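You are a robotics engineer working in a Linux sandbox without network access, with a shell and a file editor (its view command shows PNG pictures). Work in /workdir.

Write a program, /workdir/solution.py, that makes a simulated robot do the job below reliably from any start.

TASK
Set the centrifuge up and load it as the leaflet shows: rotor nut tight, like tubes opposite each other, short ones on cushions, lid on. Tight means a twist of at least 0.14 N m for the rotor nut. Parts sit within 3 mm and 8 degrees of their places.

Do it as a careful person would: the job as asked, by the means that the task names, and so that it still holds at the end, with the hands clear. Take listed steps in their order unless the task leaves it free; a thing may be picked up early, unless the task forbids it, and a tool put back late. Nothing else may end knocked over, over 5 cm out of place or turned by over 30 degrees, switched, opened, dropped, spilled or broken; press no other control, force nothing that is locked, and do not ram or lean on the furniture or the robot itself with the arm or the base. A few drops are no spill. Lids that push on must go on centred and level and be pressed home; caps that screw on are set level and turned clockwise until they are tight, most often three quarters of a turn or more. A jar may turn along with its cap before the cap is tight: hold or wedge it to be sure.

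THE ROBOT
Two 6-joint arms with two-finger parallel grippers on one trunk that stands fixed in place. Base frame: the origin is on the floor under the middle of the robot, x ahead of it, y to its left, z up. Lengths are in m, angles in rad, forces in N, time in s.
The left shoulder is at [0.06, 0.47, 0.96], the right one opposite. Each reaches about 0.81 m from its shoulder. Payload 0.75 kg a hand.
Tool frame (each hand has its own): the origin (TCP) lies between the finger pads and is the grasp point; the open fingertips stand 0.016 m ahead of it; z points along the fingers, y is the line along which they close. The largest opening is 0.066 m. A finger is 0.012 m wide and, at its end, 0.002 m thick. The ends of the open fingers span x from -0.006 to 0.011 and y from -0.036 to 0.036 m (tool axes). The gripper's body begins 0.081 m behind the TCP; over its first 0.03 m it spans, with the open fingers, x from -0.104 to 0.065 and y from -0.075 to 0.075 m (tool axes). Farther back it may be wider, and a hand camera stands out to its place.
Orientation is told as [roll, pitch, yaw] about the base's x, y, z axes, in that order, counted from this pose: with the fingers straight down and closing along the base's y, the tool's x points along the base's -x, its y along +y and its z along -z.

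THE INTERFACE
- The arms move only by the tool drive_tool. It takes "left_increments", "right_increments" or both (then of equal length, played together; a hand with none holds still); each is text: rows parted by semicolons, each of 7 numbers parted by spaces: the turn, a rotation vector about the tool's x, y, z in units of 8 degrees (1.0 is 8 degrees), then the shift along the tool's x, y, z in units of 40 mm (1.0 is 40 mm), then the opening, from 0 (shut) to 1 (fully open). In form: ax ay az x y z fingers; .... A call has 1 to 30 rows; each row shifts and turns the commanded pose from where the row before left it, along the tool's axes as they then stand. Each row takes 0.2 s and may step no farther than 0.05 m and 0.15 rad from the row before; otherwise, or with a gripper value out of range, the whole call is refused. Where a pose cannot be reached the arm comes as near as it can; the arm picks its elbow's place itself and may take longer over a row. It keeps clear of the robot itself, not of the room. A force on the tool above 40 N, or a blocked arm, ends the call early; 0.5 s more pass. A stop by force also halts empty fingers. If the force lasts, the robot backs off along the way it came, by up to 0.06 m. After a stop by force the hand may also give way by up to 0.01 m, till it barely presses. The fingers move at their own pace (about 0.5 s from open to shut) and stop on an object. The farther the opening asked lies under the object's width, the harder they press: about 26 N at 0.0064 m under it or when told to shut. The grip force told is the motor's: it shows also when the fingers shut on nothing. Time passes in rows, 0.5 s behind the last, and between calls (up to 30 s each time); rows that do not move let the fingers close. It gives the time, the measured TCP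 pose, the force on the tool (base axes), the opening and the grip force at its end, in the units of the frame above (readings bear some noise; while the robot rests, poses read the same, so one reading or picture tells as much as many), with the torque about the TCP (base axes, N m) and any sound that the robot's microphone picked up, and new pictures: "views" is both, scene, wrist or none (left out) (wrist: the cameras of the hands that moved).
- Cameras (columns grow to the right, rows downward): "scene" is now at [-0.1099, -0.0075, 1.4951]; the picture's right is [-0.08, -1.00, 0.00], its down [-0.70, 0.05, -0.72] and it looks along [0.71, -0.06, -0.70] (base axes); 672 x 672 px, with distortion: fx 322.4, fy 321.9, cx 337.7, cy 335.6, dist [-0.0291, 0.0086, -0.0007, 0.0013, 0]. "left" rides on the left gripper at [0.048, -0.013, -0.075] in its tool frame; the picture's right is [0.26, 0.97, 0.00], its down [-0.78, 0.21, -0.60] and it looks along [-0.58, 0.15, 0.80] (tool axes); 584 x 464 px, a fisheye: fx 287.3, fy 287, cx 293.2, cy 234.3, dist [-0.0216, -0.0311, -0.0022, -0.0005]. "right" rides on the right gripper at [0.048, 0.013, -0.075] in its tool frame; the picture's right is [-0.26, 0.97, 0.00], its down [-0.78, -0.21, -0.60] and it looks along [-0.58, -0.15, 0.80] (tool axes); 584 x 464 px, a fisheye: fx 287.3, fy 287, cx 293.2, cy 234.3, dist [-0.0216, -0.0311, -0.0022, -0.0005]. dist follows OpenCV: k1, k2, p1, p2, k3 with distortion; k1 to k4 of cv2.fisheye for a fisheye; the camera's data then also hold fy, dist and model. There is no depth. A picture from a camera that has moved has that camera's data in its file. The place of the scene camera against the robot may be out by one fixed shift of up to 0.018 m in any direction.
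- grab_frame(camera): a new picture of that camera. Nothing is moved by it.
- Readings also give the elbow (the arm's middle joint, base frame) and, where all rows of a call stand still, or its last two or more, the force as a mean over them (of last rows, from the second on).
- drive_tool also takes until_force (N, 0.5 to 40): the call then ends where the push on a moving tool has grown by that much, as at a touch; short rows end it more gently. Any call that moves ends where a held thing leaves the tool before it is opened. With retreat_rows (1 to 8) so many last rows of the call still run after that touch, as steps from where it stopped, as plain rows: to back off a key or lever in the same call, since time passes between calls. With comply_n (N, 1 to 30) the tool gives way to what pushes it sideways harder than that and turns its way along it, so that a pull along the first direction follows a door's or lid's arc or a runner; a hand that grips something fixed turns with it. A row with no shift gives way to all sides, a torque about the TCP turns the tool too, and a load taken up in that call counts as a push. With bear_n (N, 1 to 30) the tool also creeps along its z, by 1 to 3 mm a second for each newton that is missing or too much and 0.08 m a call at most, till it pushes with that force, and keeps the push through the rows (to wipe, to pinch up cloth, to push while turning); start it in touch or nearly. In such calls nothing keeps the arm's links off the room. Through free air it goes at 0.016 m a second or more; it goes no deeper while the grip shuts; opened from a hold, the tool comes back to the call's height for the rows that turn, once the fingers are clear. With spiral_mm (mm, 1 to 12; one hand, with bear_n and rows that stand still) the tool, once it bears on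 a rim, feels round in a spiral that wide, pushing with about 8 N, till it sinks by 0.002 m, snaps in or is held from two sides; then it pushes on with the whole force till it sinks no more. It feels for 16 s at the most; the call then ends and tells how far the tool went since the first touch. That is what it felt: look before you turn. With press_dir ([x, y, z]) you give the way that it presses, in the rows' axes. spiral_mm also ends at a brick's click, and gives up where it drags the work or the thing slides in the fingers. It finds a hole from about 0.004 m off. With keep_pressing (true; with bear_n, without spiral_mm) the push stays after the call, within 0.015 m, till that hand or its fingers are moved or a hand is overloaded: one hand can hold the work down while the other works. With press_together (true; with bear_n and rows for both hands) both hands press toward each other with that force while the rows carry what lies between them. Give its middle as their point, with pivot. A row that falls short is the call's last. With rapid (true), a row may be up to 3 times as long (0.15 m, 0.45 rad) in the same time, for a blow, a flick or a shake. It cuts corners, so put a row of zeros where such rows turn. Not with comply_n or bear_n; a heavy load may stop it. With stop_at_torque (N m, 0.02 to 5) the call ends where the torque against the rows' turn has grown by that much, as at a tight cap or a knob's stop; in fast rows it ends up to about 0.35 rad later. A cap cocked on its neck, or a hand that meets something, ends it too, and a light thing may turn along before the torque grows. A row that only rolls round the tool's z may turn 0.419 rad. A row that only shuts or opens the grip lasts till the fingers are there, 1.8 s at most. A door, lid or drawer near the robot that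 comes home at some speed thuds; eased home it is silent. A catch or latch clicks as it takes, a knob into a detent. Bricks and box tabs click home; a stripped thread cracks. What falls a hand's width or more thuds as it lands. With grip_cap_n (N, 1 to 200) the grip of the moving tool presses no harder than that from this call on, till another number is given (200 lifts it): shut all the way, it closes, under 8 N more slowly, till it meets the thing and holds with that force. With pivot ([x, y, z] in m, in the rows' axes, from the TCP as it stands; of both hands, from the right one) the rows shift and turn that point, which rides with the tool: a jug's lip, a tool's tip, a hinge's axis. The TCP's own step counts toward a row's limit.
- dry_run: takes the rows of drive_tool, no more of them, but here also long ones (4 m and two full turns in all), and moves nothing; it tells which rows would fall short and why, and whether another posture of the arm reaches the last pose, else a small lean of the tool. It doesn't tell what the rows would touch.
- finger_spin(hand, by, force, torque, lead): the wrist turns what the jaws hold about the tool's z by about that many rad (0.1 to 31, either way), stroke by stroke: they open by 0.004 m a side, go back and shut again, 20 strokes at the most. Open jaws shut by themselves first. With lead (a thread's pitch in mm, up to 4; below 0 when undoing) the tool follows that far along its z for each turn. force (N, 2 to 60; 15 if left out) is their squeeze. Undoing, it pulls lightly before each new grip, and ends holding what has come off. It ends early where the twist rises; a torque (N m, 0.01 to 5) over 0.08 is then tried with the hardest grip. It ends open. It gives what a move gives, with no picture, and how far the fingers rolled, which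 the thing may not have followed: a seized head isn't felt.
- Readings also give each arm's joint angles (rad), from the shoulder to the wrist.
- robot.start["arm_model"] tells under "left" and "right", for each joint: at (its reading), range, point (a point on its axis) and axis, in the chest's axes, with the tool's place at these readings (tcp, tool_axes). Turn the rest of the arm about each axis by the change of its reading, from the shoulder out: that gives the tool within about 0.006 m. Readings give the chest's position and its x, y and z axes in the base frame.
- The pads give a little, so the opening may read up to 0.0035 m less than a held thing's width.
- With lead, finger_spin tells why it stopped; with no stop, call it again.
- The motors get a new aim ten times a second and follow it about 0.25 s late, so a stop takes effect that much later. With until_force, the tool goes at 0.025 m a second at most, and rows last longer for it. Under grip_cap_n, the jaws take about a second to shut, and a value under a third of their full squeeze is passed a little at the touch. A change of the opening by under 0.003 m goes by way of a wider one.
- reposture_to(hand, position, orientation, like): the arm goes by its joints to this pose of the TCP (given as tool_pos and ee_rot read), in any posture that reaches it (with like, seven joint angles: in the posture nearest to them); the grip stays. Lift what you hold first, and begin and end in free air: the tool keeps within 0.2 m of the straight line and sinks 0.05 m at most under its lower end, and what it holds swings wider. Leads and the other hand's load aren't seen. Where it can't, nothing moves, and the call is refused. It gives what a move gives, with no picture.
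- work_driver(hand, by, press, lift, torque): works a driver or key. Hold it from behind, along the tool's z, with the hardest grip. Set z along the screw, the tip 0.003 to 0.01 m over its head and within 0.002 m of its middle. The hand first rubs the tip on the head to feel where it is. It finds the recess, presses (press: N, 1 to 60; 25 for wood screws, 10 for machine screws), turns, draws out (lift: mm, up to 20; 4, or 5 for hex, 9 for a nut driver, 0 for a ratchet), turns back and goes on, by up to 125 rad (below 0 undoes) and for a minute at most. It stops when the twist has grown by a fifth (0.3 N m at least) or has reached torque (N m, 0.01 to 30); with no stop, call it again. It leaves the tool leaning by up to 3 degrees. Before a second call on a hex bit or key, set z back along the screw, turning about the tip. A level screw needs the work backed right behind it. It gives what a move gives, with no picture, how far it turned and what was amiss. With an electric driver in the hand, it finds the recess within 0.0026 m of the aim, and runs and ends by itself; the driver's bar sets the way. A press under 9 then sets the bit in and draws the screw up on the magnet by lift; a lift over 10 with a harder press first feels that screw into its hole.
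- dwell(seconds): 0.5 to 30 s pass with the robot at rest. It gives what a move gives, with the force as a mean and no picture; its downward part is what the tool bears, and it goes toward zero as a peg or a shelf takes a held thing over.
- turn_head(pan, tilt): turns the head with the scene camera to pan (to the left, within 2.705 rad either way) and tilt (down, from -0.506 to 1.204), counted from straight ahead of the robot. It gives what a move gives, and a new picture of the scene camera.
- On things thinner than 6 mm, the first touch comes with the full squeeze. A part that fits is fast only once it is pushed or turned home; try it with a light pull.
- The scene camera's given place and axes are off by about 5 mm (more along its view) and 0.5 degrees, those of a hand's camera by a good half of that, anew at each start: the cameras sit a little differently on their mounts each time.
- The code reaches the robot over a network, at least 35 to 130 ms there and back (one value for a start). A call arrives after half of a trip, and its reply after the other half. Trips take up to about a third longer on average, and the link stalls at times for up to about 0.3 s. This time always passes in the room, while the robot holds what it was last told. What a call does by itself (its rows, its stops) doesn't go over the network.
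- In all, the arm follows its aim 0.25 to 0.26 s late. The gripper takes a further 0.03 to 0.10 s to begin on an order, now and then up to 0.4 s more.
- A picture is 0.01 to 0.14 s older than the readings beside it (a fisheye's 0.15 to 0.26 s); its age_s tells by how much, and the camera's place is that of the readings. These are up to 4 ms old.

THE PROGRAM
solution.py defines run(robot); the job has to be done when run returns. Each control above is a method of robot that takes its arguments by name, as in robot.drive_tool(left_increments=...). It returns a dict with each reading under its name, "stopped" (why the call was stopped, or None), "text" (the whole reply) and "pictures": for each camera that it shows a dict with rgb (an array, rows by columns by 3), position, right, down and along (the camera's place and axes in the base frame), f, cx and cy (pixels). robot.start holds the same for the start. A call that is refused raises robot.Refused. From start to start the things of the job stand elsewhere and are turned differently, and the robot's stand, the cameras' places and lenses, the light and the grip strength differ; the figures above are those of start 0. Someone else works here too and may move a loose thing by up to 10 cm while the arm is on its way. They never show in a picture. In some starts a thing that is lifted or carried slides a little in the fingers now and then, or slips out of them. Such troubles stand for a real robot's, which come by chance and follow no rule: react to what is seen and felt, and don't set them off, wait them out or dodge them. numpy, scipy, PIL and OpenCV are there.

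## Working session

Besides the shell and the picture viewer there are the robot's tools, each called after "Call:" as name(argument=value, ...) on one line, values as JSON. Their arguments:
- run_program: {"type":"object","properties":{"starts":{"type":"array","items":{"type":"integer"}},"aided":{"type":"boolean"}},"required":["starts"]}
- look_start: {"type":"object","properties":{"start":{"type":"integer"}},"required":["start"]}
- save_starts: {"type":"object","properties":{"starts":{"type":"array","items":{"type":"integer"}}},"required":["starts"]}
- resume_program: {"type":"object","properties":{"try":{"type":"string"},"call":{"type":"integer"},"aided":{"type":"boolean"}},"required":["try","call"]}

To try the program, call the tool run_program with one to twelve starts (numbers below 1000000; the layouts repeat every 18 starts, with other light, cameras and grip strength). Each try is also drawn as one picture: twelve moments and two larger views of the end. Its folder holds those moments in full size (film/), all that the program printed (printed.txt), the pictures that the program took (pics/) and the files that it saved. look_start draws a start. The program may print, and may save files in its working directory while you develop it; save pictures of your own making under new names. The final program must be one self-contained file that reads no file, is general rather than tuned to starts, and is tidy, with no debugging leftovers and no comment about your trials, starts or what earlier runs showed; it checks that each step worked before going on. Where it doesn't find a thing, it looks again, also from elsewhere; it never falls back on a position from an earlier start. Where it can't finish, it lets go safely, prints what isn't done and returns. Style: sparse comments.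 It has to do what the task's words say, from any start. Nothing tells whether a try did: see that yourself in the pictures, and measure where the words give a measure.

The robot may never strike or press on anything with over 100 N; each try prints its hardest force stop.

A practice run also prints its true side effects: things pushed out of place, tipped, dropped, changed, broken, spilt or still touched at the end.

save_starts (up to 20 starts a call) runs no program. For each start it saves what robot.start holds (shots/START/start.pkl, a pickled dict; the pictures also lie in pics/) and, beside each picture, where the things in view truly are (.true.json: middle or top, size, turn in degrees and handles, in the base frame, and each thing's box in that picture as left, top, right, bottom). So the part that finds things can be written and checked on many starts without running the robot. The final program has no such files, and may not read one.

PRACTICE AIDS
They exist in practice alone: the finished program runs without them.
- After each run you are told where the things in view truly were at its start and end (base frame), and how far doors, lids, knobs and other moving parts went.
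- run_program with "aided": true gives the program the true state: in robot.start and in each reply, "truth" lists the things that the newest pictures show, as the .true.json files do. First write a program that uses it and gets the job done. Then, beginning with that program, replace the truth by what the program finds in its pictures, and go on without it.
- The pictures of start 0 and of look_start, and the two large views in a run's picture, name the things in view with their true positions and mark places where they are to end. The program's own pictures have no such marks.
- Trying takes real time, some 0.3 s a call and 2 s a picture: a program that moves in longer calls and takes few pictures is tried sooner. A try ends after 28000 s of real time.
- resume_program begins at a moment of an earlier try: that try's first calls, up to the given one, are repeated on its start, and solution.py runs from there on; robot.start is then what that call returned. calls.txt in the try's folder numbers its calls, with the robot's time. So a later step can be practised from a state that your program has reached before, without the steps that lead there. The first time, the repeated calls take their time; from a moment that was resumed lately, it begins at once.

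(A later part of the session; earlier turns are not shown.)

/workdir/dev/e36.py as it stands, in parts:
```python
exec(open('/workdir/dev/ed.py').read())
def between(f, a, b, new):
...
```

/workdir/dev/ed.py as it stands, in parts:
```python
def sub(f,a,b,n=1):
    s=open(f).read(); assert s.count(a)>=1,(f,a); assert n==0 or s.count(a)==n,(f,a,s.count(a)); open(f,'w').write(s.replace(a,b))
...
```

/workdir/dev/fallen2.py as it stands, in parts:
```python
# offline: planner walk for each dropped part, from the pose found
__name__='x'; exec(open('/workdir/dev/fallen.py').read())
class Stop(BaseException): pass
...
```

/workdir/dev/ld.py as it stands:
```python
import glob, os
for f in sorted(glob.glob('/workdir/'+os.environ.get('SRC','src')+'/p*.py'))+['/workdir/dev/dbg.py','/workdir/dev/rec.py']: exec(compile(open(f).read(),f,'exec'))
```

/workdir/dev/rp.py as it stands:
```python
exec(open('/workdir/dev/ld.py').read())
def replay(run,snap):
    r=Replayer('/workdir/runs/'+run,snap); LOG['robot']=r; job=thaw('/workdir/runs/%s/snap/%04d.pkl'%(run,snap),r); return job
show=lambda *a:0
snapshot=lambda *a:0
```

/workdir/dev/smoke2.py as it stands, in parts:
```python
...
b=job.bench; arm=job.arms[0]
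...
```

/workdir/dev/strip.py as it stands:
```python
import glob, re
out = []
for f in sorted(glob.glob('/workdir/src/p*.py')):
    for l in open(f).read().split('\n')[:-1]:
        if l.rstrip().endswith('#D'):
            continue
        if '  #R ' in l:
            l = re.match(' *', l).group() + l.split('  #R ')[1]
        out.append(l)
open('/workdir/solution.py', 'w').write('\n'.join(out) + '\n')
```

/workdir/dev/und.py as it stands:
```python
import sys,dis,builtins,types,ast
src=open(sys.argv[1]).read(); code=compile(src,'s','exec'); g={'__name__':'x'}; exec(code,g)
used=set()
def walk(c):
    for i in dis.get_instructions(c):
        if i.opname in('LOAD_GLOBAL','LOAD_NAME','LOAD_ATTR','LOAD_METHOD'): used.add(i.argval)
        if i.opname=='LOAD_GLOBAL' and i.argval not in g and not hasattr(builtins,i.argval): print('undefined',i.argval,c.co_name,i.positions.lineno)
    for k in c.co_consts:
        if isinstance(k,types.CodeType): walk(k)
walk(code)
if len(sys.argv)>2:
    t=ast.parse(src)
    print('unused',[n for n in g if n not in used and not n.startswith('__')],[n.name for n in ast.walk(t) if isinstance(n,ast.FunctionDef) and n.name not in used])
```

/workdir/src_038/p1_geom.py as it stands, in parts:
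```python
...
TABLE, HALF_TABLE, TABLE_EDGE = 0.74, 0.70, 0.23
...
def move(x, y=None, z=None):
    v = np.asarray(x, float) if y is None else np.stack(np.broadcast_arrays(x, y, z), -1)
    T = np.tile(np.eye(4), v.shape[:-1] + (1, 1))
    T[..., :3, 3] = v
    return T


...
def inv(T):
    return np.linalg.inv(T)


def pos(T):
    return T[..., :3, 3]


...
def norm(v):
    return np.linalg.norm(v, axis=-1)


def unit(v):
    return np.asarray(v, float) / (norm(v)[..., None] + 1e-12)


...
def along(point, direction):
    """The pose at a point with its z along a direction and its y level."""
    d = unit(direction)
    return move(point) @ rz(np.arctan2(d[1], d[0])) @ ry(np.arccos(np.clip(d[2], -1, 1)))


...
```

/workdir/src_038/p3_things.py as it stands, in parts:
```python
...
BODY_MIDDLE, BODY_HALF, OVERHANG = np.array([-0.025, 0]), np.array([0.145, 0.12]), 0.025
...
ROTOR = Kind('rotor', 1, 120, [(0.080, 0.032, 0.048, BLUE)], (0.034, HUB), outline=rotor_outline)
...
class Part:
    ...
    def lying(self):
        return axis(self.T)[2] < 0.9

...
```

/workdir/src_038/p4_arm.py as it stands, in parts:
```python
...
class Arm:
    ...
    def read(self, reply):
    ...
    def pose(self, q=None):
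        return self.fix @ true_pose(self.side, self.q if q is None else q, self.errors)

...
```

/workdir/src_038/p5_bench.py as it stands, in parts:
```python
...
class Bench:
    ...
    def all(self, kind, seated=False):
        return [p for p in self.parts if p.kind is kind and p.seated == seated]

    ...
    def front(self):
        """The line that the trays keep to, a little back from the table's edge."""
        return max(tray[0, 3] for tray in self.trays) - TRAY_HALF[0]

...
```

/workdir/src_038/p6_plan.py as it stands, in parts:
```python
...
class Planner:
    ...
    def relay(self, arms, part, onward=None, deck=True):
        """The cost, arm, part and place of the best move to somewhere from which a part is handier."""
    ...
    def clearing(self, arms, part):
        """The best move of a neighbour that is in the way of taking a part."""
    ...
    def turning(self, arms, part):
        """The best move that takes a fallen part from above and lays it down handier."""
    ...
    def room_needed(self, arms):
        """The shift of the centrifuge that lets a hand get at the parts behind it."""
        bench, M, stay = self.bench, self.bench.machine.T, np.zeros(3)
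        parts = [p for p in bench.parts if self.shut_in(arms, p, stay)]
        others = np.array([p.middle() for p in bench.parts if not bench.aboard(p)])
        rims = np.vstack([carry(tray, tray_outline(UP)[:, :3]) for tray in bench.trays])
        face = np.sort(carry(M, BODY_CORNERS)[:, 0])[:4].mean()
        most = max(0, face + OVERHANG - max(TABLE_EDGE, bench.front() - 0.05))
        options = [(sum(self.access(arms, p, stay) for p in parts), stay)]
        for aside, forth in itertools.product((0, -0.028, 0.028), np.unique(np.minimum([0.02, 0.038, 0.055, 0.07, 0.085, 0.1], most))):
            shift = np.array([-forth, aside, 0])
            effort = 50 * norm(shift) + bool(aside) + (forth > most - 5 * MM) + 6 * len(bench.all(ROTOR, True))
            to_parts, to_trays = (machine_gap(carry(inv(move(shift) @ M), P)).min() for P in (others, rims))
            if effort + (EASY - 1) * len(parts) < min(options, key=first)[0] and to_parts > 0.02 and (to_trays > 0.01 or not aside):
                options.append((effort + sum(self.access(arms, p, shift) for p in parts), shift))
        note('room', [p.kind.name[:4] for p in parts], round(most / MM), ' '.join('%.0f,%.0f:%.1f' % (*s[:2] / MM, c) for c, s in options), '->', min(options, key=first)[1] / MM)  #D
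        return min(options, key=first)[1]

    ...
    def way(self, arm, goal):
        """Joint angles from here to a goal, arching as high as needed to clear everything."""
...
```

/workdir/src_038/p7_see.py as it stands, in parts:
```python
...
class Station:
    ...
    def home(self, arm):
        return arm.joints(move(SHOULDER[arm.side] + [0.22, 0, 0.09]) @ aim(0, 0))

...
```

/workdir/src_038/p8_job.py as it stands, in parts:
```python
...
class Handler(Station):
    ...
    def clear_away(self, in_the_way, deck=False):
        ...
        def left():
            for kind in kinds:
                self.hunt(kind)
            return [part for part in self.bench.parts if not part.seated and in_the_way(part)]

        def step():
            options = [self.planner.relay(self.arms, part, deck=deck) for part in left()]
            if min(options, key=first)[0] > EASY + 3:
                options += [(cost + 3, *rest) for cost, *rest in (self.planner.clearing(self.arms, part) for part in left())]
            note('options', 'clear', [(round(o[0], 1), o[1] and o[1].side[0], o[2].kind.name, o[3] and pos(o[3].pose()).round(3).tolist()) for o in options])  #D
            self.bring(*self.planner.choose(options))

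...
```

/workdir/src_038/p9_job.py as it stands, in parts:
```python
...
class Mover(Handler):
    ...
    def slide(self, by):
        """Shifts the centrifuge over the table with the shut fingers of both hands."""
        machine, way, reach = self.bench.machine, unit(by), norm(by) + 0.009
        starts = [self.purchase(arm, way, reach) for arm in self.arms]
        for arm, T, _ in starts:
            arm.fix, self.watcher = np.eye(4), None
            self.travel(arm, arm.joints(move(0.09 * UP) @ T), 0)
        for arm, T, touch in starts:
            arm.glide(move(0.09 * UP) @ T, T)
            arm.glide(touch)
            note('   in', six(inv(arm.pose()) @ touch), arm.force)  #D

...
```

```bash
cd /workdir && cat > /tmp/e.py <<'EOF'
exec(open('/workdir/dev/ed.py').read())
sub(p6, """        most = max(0, face + OVERHANG - max(TABLE_EDGE, bench.front() - 0.05))
""", """        loaded = bool(bench.all(ROTOR, True))
        most = max(0, face + OVERHANG - max(TABLE_EDGE, bench.front() - 0.05) - 0.005 * loaded)
        pulls = np.unique(np.minimum([0.02, 0.038, 0.055, 0.07, 0.085, 0.1], most))
""")
sub(p6, """itertools.product((0, -0.028, 0.028), np.unique(np.minimum([0.02, 0.038, 0.055, 0.07, 0.085, 0.1], most))):""", """itertools.product((0,) if loaded else (0, -0.028, 0.028), pulls):""")
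sub(p6, """ + 6 * len(bench.all(ROTOR, True))""", """ + 6 * loaded""")
sub(p9, """        machine, way, reach = self.bench.machine, unit(by), norm(by) + 0.009
""", """        machine, way = self.bench.machine, unit(by)
        reach = norm(by) + (0.004 if self.bench.all(ROTOR, True) and way[0] < 0 else 0.009)
""")
sub(p8, """(self.planner.clearing(self.arms, part) for part in left())]
""", """(self.planner.clearing(self.arms, part) for part in left())]
                options += [(cost + 6, *rest) for cost, *rest in (self.planner.turning(self.arms, part) for part in left() if part.lying())]
""")
EOF
python3 /tmp/e.py && sed -n 1,40p dev/fallen.py | cut -c1-220; cat dev/smoke2.py | head -60 | cut -c1-200; sed -n 225,312p src/p8_job.py
```

```text
# offline: find dropped parts in the pictures that followed each drop
exec(open('/workdir/dev/rp.py').read())
import re
V=os.environ.get('V')
if not V: note=lambda *a:0
def views_of(job,a,b,m):
    r=job.robot; out=[]
    for n in range(a,min(b,len(r.log))):
        ps=r.log[n][2].get('pictures') or {}
        for side in ps:
            if side!='scene' and r.log[n][0]=='grab_frame' and len(out)<m:
                arm=[x for x in job.arms if x.side==side][0]; arm.held=None; arm.fix=np.eye(4)
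                for _,_,x in r.log[max(0,n-3):n]:
                    if 'left_tool_pos' in x:
                        for y in job.arms: y.read(x)
                r.n=n-1; v=arm.look(); v.n=n; out.append(v)
    return out
def cases():
    for run in sorted(glob.glob('/workdir/runs/03[7-9]_start*/log.txt')+glob.glob('/workdir/runs/04*_start*/log.txt')):
        for l in open(run):
            m=re.match(r'\s*(\d+)\s+\d+ LETTING GO (.*?) \[(.*)\]',l)
            if m and m[2] not in ('rotor','rotor nut','damper ring','lid'): yield run.split('/')[-2],int(m[1]),[k for k in KINDS if k.name==m[2]][0],np.array(m[3].split(),float)[3:]*MM
def setup(run,n,kind,at):
    snap=max(int(f[:-4]) for f in os.listdir('/workdir/runs/%s/snap'%run) if int(f[:-4])<n)
    job=replay(run,snap); job.arms[0].twin,job.arms[1].twin=job.arms[::-1]; b=job.bench
    p=min(b.all(kind),key=lambda p:norm(pos(p.T)-at)); p.T=move(at); b.forget(p)
    return job
if __name__=='__main__':
    ims=[]; only=sys.argv[1:]
    for run,n,kind,at in cases():
        if only and not any(o in '%s:%d'%(run,n) for o in only): continue
        job=setup(run,n,kind,at); b=job.bench; vs=views_of(job,n+3,n+int(os.environ.get('W',40)),int(os.environ.get('M',4))); t0=time.time(); res='none'; before=list(b.parts); p=None
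        for k in range(int(os.environ.get('K',2)),len(vs)+1):
            b.find(vs[:k],kind,0.5)
            new=[p for p in b.parts if p not in before]
            if new:
                p=new[0]; a=axis(p.T); res='k%d n%d mid %s yaw %.0f pitch %.0f %s'%(k,len(new),(p.middle()*1e3).round(),np.degrees(np.arctan2(a[1],a[0])),np.degrees(np.arcsin(np.clip(a[2],-1,1))),np.round(p.score,2)); br
        print(run[-7:],n,kind.name,[v.n for v in vs],res,'%.1fs'%(time.time()-t0),flush=True)
        for v in vs[max(0,k-2):k]:
            c=v.project(carry(p.T,[0,0,kind.length/2]) if p else at*[1,1,0]+TABLE*UP)
# perfect kinematics, stale pictures: only to shake out Python errors
exec(open('/workdir/dev/ld.py').read())
import tempfile; os.chdir(tempfile.mkdtemp())
class Fake(Replayer):
    def __init__(s,folder,n):
        super().__init__(folder,n); s.last=[r for _,_,r in s.log[:n+1] if 'left_tool_pos' in r][-1].copy(); s.last.pop('pictures',None)
        s.q={k:np.delete(s.last[k+'_joint angles'],2) for k in SHOULDER}; s.cmd=dict(s.q); s.job=None
        s.shots=[(c,p) for _,_,r in s.log[max(0,n-60):] for c,p in (r.get('pictures') or {}).items()]
    def reply(s):
        s.n+=1; r=dict(s.last,stopped=None,text='')
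        for a in s.job.arms:
            k=a.side; q=s.q[k]; T=forward(k,q)@ry(np.pi)
            r.update({k+'_tool_pos':pos(T),k+'_ee_rot':Rotation.from_matrix(T[:3,:3]).as_euler('xyz'),k+'_joint angles':np.insert(q,2,0),k+'_opening':max(a.grip*STROKE,2*s.want.grip_radius-0.002 if s.
        return r
    def setq(s,k,c):
        s.cmd[k]=c; a=[a for a in s.job.arms if a.side==k][0]; s.q[k]=c-SAG*gravity(k,c)-a.taut*PLAY
    def drive_tool(s,**kw):
        k='left' if 'left_increments' in kw else 'right'; a=[a for a in s.job.arms if a.side==k][0]
        s.setq(k,a.order); return s.reply()
    def reposture_to(s,hand,like,**kw): s.setq(hand,np.delete(like,2)); return s.reply()
    def grab_frame(s,camera):
        s.n+=1; ps=[p for c,p in s.shots if c==camera]
        if camera=='scene': ps=[r['pictures']['scene'] for _,_,r in s.log if 'scene' in (r.get('pictures') or {})]; return unpack({'pictures':{camera:ps[-1]}})
        a=[a for a in s.job.arms if a.side==camera][0]; C=forward(camera,s.q[camera])@a.told_mount
        p=dict(min(ps,key=lambda p:norm(np.array(p['position'])-pos(C))+0.1*norm(np.array(p['right'])-C[:3,0])),position=pos(C),right=C[:3,0],down=C[:3,1],along=C[:3,2])
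        return unpack({'pictures':{camera:p}})
run_,snap=sys.argv[1],int(sys.argv[2])
r=Fake('/workdir/runs/'+run_,snap); LOG['robot']=r; job=r.job=thaw('/workdir/runs/%s/snap/%04d.pkl'%(run_,snap),r); r.want=None
snapshot=lambda *a:0
oldpick=Handler.pick
def pick(self,arm,part,seat): r.want=part.kind; return oldpick(self,arm,part,seat)
Handler.pick=pick
oldfit=fit
def fit(views,shape,T,*a,**k): oldfit(views,shape,T,*a,**k); return T,0.9
olds=search
def search(views,shape,T,tw,*a,**k): olds(views,shape,T,tw[:3],*a,**k); return T
Station.notice=lambda *a:0

b=job.bench; arm=job.arms[0]
if sys.argv[3]=='tray':
    home=level(b.trays[0]); b.parts=[p for p in b.parts if p.middle()[1]<0]
    b.trays[0]=home@move(0.128,0,0)@rz(-0.3)@move(-0.128,0,0); job.square_up(arm,0,home,1); print(six(b.trays[0]))
elif sys.argv[3]=='loaded':
    on=note
    def note(*a):
        if a[0]=='   in': on('apart',job.planner.apart(job.arms[0],job.arms[0].q,job.arms[1],job.arms[1].q))
        if a[0] not in ('   push',): on(*a)
    job.slide(np.array([-0.04,0,0])); job.put_back()
elif sys.argv[3]=='room': job.make_room()
else:
    oldlower=Handler.lower
    def lower(self,arm,seat,spin):
        r.want=None; arm.nudge(arm.pose())
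    Handler.lower=lower; job.fit_rotor(); print(job.rotor.seated)
        if not views and (kind is CUSHION or not fell):
            return
        if kind is CUSHION:
            collar = views[0].project(carry(seat.host.T, hoop(0.0098, SLEEVE.length, 36, ANY)[:, :3]))
            note('  collar %.2f' % views[0].at(views[0].mask(None), collar).mean())  #D
            show('after', views[0], collar_outline, seat.host.T)  #D
            if views[0].at(views[0].mask(None), collar).mean() > 0.2:
                part.T = seat.pose(seat.enough)
                raise Trouble('the cushion has not gone down its sleeve')
            return
        turns, heights = steps(0.52 * (fell and kind is ROTOR), 0.04), np.arange(-0.004, seat.enough + (0.03 if fell else 0.01), 0.002)
        T = search(views, shape, part.T, grid(0, 0, turns, 0, 0, heights))
        T, matched = fit(views, shape, T, spread(1, 1), move(part.middle()))
        x, y, z = carry(inv(part.T) @ T, [0, 0, kind.length]) - [0, 0, kind.length]
        for v in views: show('after', v, shape, T)  #D
        note('  after %.2f' % matched, [len(v.outline(shape, T)) for v in views], six(inv(seat.pose()) @ T), np.array([x, y, z]) / MM)  #D
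        if matched < (0.45 if fell else 0.3):
            self.bench.forget(part)
            raise Trouble('the %s is not in its place' % kind.name)
        part.T = move(carry(T, [0, 0, kind.length]) - carry(part.T, [0, 0, kind.length])) @ part.T
        if np.hypot(x, y) > 4.5 * MM or z > (2.2 if kind is LID else 4) * MM or abs(heading(inv(part.T) @ T)) > 10 * DEG:
            part.T = T
            raise Trouble('the %s does not sit right' % kind.name)

    def lay_down(self, arm, point):
        """Lets the held part go just over a free place, however it hangs in the fingers."""
        part, (turn, tilt) = arm.held, np.array(list(itertools.product(TURNS, steps(1.2, 0.15)))).T
        R = aim(turn, tilt)
        low = carry(R, np.vstack([carry(arm.hold, np.vstack(part.kind.hulls)), hand_points(arm.side, STROKE)]))[..., 2].min(1)
        middle = carry(R @ arm.hold, [[0, 0, part.kind.length / 2]])[:, 0]
        T = move(point - middle * [1, 1, 0] + (2 * MM - low)[:, None] * UP) @ R
        handy = axis(R @ arm.hold) @ unit((SHOULDER[arm.side] - point) * [1, 1, 0])
        T = T[self.planner.cost(arm, [T], arm.opening + GAPE, [part], 100 * (middle[:, 2] - low) - 2 * handy).argmin()]
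        self.travel(arm, arm.joints(move(0, 0, 0.14) @ T))
        arm.glide(move(0, 0, 0.015) @ T)
        arm.settle(T, spread(3, 1.5), 0.006)
        arm.held = None
        self.bench.forget(part)
        arm.jaws(arm.opening + 2 * GAPE)
        self.lift(arm)

    def recover(self):
        """Gets the hands up and empty after something has gone wrong."""
        for arm in self.arms:
            if arm.dropped():
                self.bench.forget(arm.held)
                arm.held = None
            if not arm.held and arm.pose()[2, 3] < CARRY_HEIGHT:
                arm.jaws(arm.opening + GAPE)
                self.lift(arm)
        for arm in (a for a in self.arms if a.held):
            self.lift(arm)
            arm.correct(inv(arm.fix))
            places = self.planner.stopovers(arm.held, False) or [Stopover(arm.held.kind, arm.source)]
            place = min(places, key=lambda place: min(self.planner.spin(arm, place)[0], HOPELESS) + norm(pos(place.pose()) - SHOULDER[arm.side]))
            try:
                self.place(arm, place)
            except Trouble:
                if not arm.held or arm.dropped():
                    raise
                self.lay_down(arm, pos(place.pose()))

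    def bring(self, arm, part, seat):
        self.pick(arm, part, seat)
        if isinstance(seat, Bed):
            self.lay_down(arm, pos(seat.pose()))
        else:
            self.place(arm, seat)
        snapshot(self)  #D

    def persist(self, step, done, tries):
        """Repeats a step till a goal is reached, setting things right after each mishap."""
        mishap = None
        for _ in range(tries):
            try:
                self.recover()
                mishap = None
                if done():
                    return
                step()
            except (Trouble, self.robot.Refused, ValueError) as trouble:
                print(trouble)
                note('TROUBLE', trouble if isinstance(trouble, Trouble) else __import__('traceback').format_exc())  #D
                mishap = trouble
        if mishap or not done():
            raise mishap or Trouble('too many tries')

    def clear_away(self, in_the_way, deck=False):
```

```bash
cd /workdir && cat > /tmp/t.py <<'EOF'
import sys
__name__='x'; exec(open('/workdir/dev/fallen.py').read())
job=replay('038_start115',725); job.arms[0].twin,job.arms[1].twin=job.arms[::-1]; b=job.bench
note=print
g=[p for p in b.parts if not p.seated and p.kind.name.startswith('green')][0]
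g.T=along(np.array([0.586,-0.025,0.747]),np.array([np.cos(0.42),np.sin(0.42),0]))@move(0,0,-g.kind.length/2)
for a in job.arms: a.q=job.home(a); a.held=None; a.fix=np.eye(4)
sh=job.planner.room_needed(job.arms); print(sh)
M0=b.machine.T.copy()
for d in (0.04,0.045,0.05):
    dT=move(np.array([-d,0,0]))@M0@inv(b.machine.T)
    for p in b.parts:
        if p.seated: p.T=dT@p.T
    b.machine.T=dT@b.machine.T
    print(d, job.planner.relay(job.arms,g,deck=False)[0], [x if i==0 else (pos(x.pose()),x.lower_grip) for i,x in enumerate(job.planner.turning(job.arms,g)) if i in (0,3)])
EOF
timeout 200 python3 /tmp/t.py; timeout 200 python3 dev/smoke2.py 038_start115 725 loaded 2>&1 | tail -12 | cut -c1-160
```

```text
room ['gree'] 45 0,0:86.5 -20,0:92.9 -38,0:46.9 -45,0:45.9 -> [-45.5   0.    0. ]
[-0.05  0.    0.  ]
0.04 inf [np.float64(36.09347464136101), (array([ 0.33, -0.47,  0.74]), np.float64(0.0))]
0.045 inf [np.float64(26.164432222860757), (array([ 0.33, -0.47,  0.74]), np.float64(0.0))]
0.05 inf [np.float64(26.06107426653258), (array([ 0.33, -0.47,  0.74]), np.float64(0.0))]
730    1 apart [0.07]
730    1    in [-0.2  0.3 -0.2 -0.   1.5  1.2] [ 1.6 -1.2  0.7]
732    1 apart [0.04]
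732    1    in [-0.  -0.1  0.1  0.3  0.2  0.5] [-0.2 -0.4 -2.9]
751    1 relocate 0.9 [  0.    0.   -0.  -39.   -1.9   0. ]
751    2 slide left 2.4 [ 122.  -122.    10.7  205.3  105.9  833.1] [1.16 0.28 2.03 0.11 0.66 2.63]
751    3 slide right 8.8 [-120.4 -120.4   -3.9  198.4  -64.9  833.2] [1.18 0.39 1.85 0.16 0.81 2.65]
755    3 apart [0.09]
755    3    in [ 0.   0.   0.   0.  -0.  -0.1] [ 1.6 -1.2  0.7]
757    3 apart [0.05]
757    3    in [ 0.   0.   0.   0.1 -0.1 -0.1] [-0.2 -0.4 -2.9]
776    3 relocate 0.9 [ 0.   0.  -0.  40.8  3.2  0. ]
```

```bash
cd /workdir && grep -n "HOPELESS =" src/*.py; grep -n "HOPELESS" src/p1* src/p3* src/p6* | head -3; python3 dev/strip.py && python3 -m py_compile solution.py && python3 dev/und.py solution.py; python3 dev/unused.py solution.py; cp -r src src_039; cp solution.py dev/final_039.py; wc -l solution.py; grep -n -E "note\(|snapshot|show\(|Recorder|truth|open\(|pickle|#D|#R" solution.py; head -30 solution.py; tail -20 solution.py
```

```text
src/p6_plan.py:6:EASY, HOPELESS = 5, 45
src/p6_plan.py:6:EASY, HOPELESS = 5, 45
src/p6_plan.py:104:            hopeful = cost < HOPELESS
src/p6_plan.py:255:        if cost > HOPELESS:
unused local finger_outline 437 {'eye'}
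unused local label_outline 488 {'eye'}
unused local leaflet_outline 516 {'eye'}
unused local tray_outline 569 {'eye'}
unused local catches 1131 {'part'}
longest lines [(142, 1042), (142, 1548), (144, 2358), (145, 1273), (145, 1992), (147, 1296), (147, 2118), (152, 1058)] lines 2393
2393 solution.py
1014:    def in_the_open(self, point, eye, room):
1026:                    and (floor != SHAFT_TOP or height < 0.03) and self.in_the_open(P, pos(view.T), min(kind.grip_radius, height) / 2)):
"""Sets up and loads a bench centrifuge with two arms and their hand cameras.

Poses are 4x4 matrices in the base frame. A part's origin is the middle of its foot, its z runs up its axis.
"""
import contextlib
import copy
import itertools

import cv2
import numpy as np
from scipy.optimize import least_squares, linear_sum_assignment
from scipy.spatial.distance import cdist
from scipy.spatial.transform import Rotation

MM = 0.001
DEG = np.pi / 180
TABLE, HALF_TABLE, TABLE_EDGE = 0.74, 0.70, 0.23
UP = np.array([0.0, 0.0, 1.0])


class Trouble(Exception):
    """A step that did not work out."""


class Missing(Exception):
    """A thing that no search has turned up."""


# ---------------------------------------------------------------- poses

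            self.steps[0][1]()
            self.steps.pop(0)

    def finish(self):
        """Puts down whatever is still held and takes the hands away."""
        def away():
            return [arm for arm in self.arms if abs(arm.q - self.home(arm)).max() > 0.2]

        if self.bench.machine.T is not None:
            self.persist(lambda: self.park(away()[0]), lambda: not away(), 5)


def run(robot):
    job = Job(robot)
    for stage in (job.work, job.finish):
        try:
            stage()
        except Exception as trouble:
            print('Stopped:', trouble)
    print('Not done: ' + ', '.join(name for name, _ in job.steps) if job.steps else 'The centrifuge is set up and loaded.')
```

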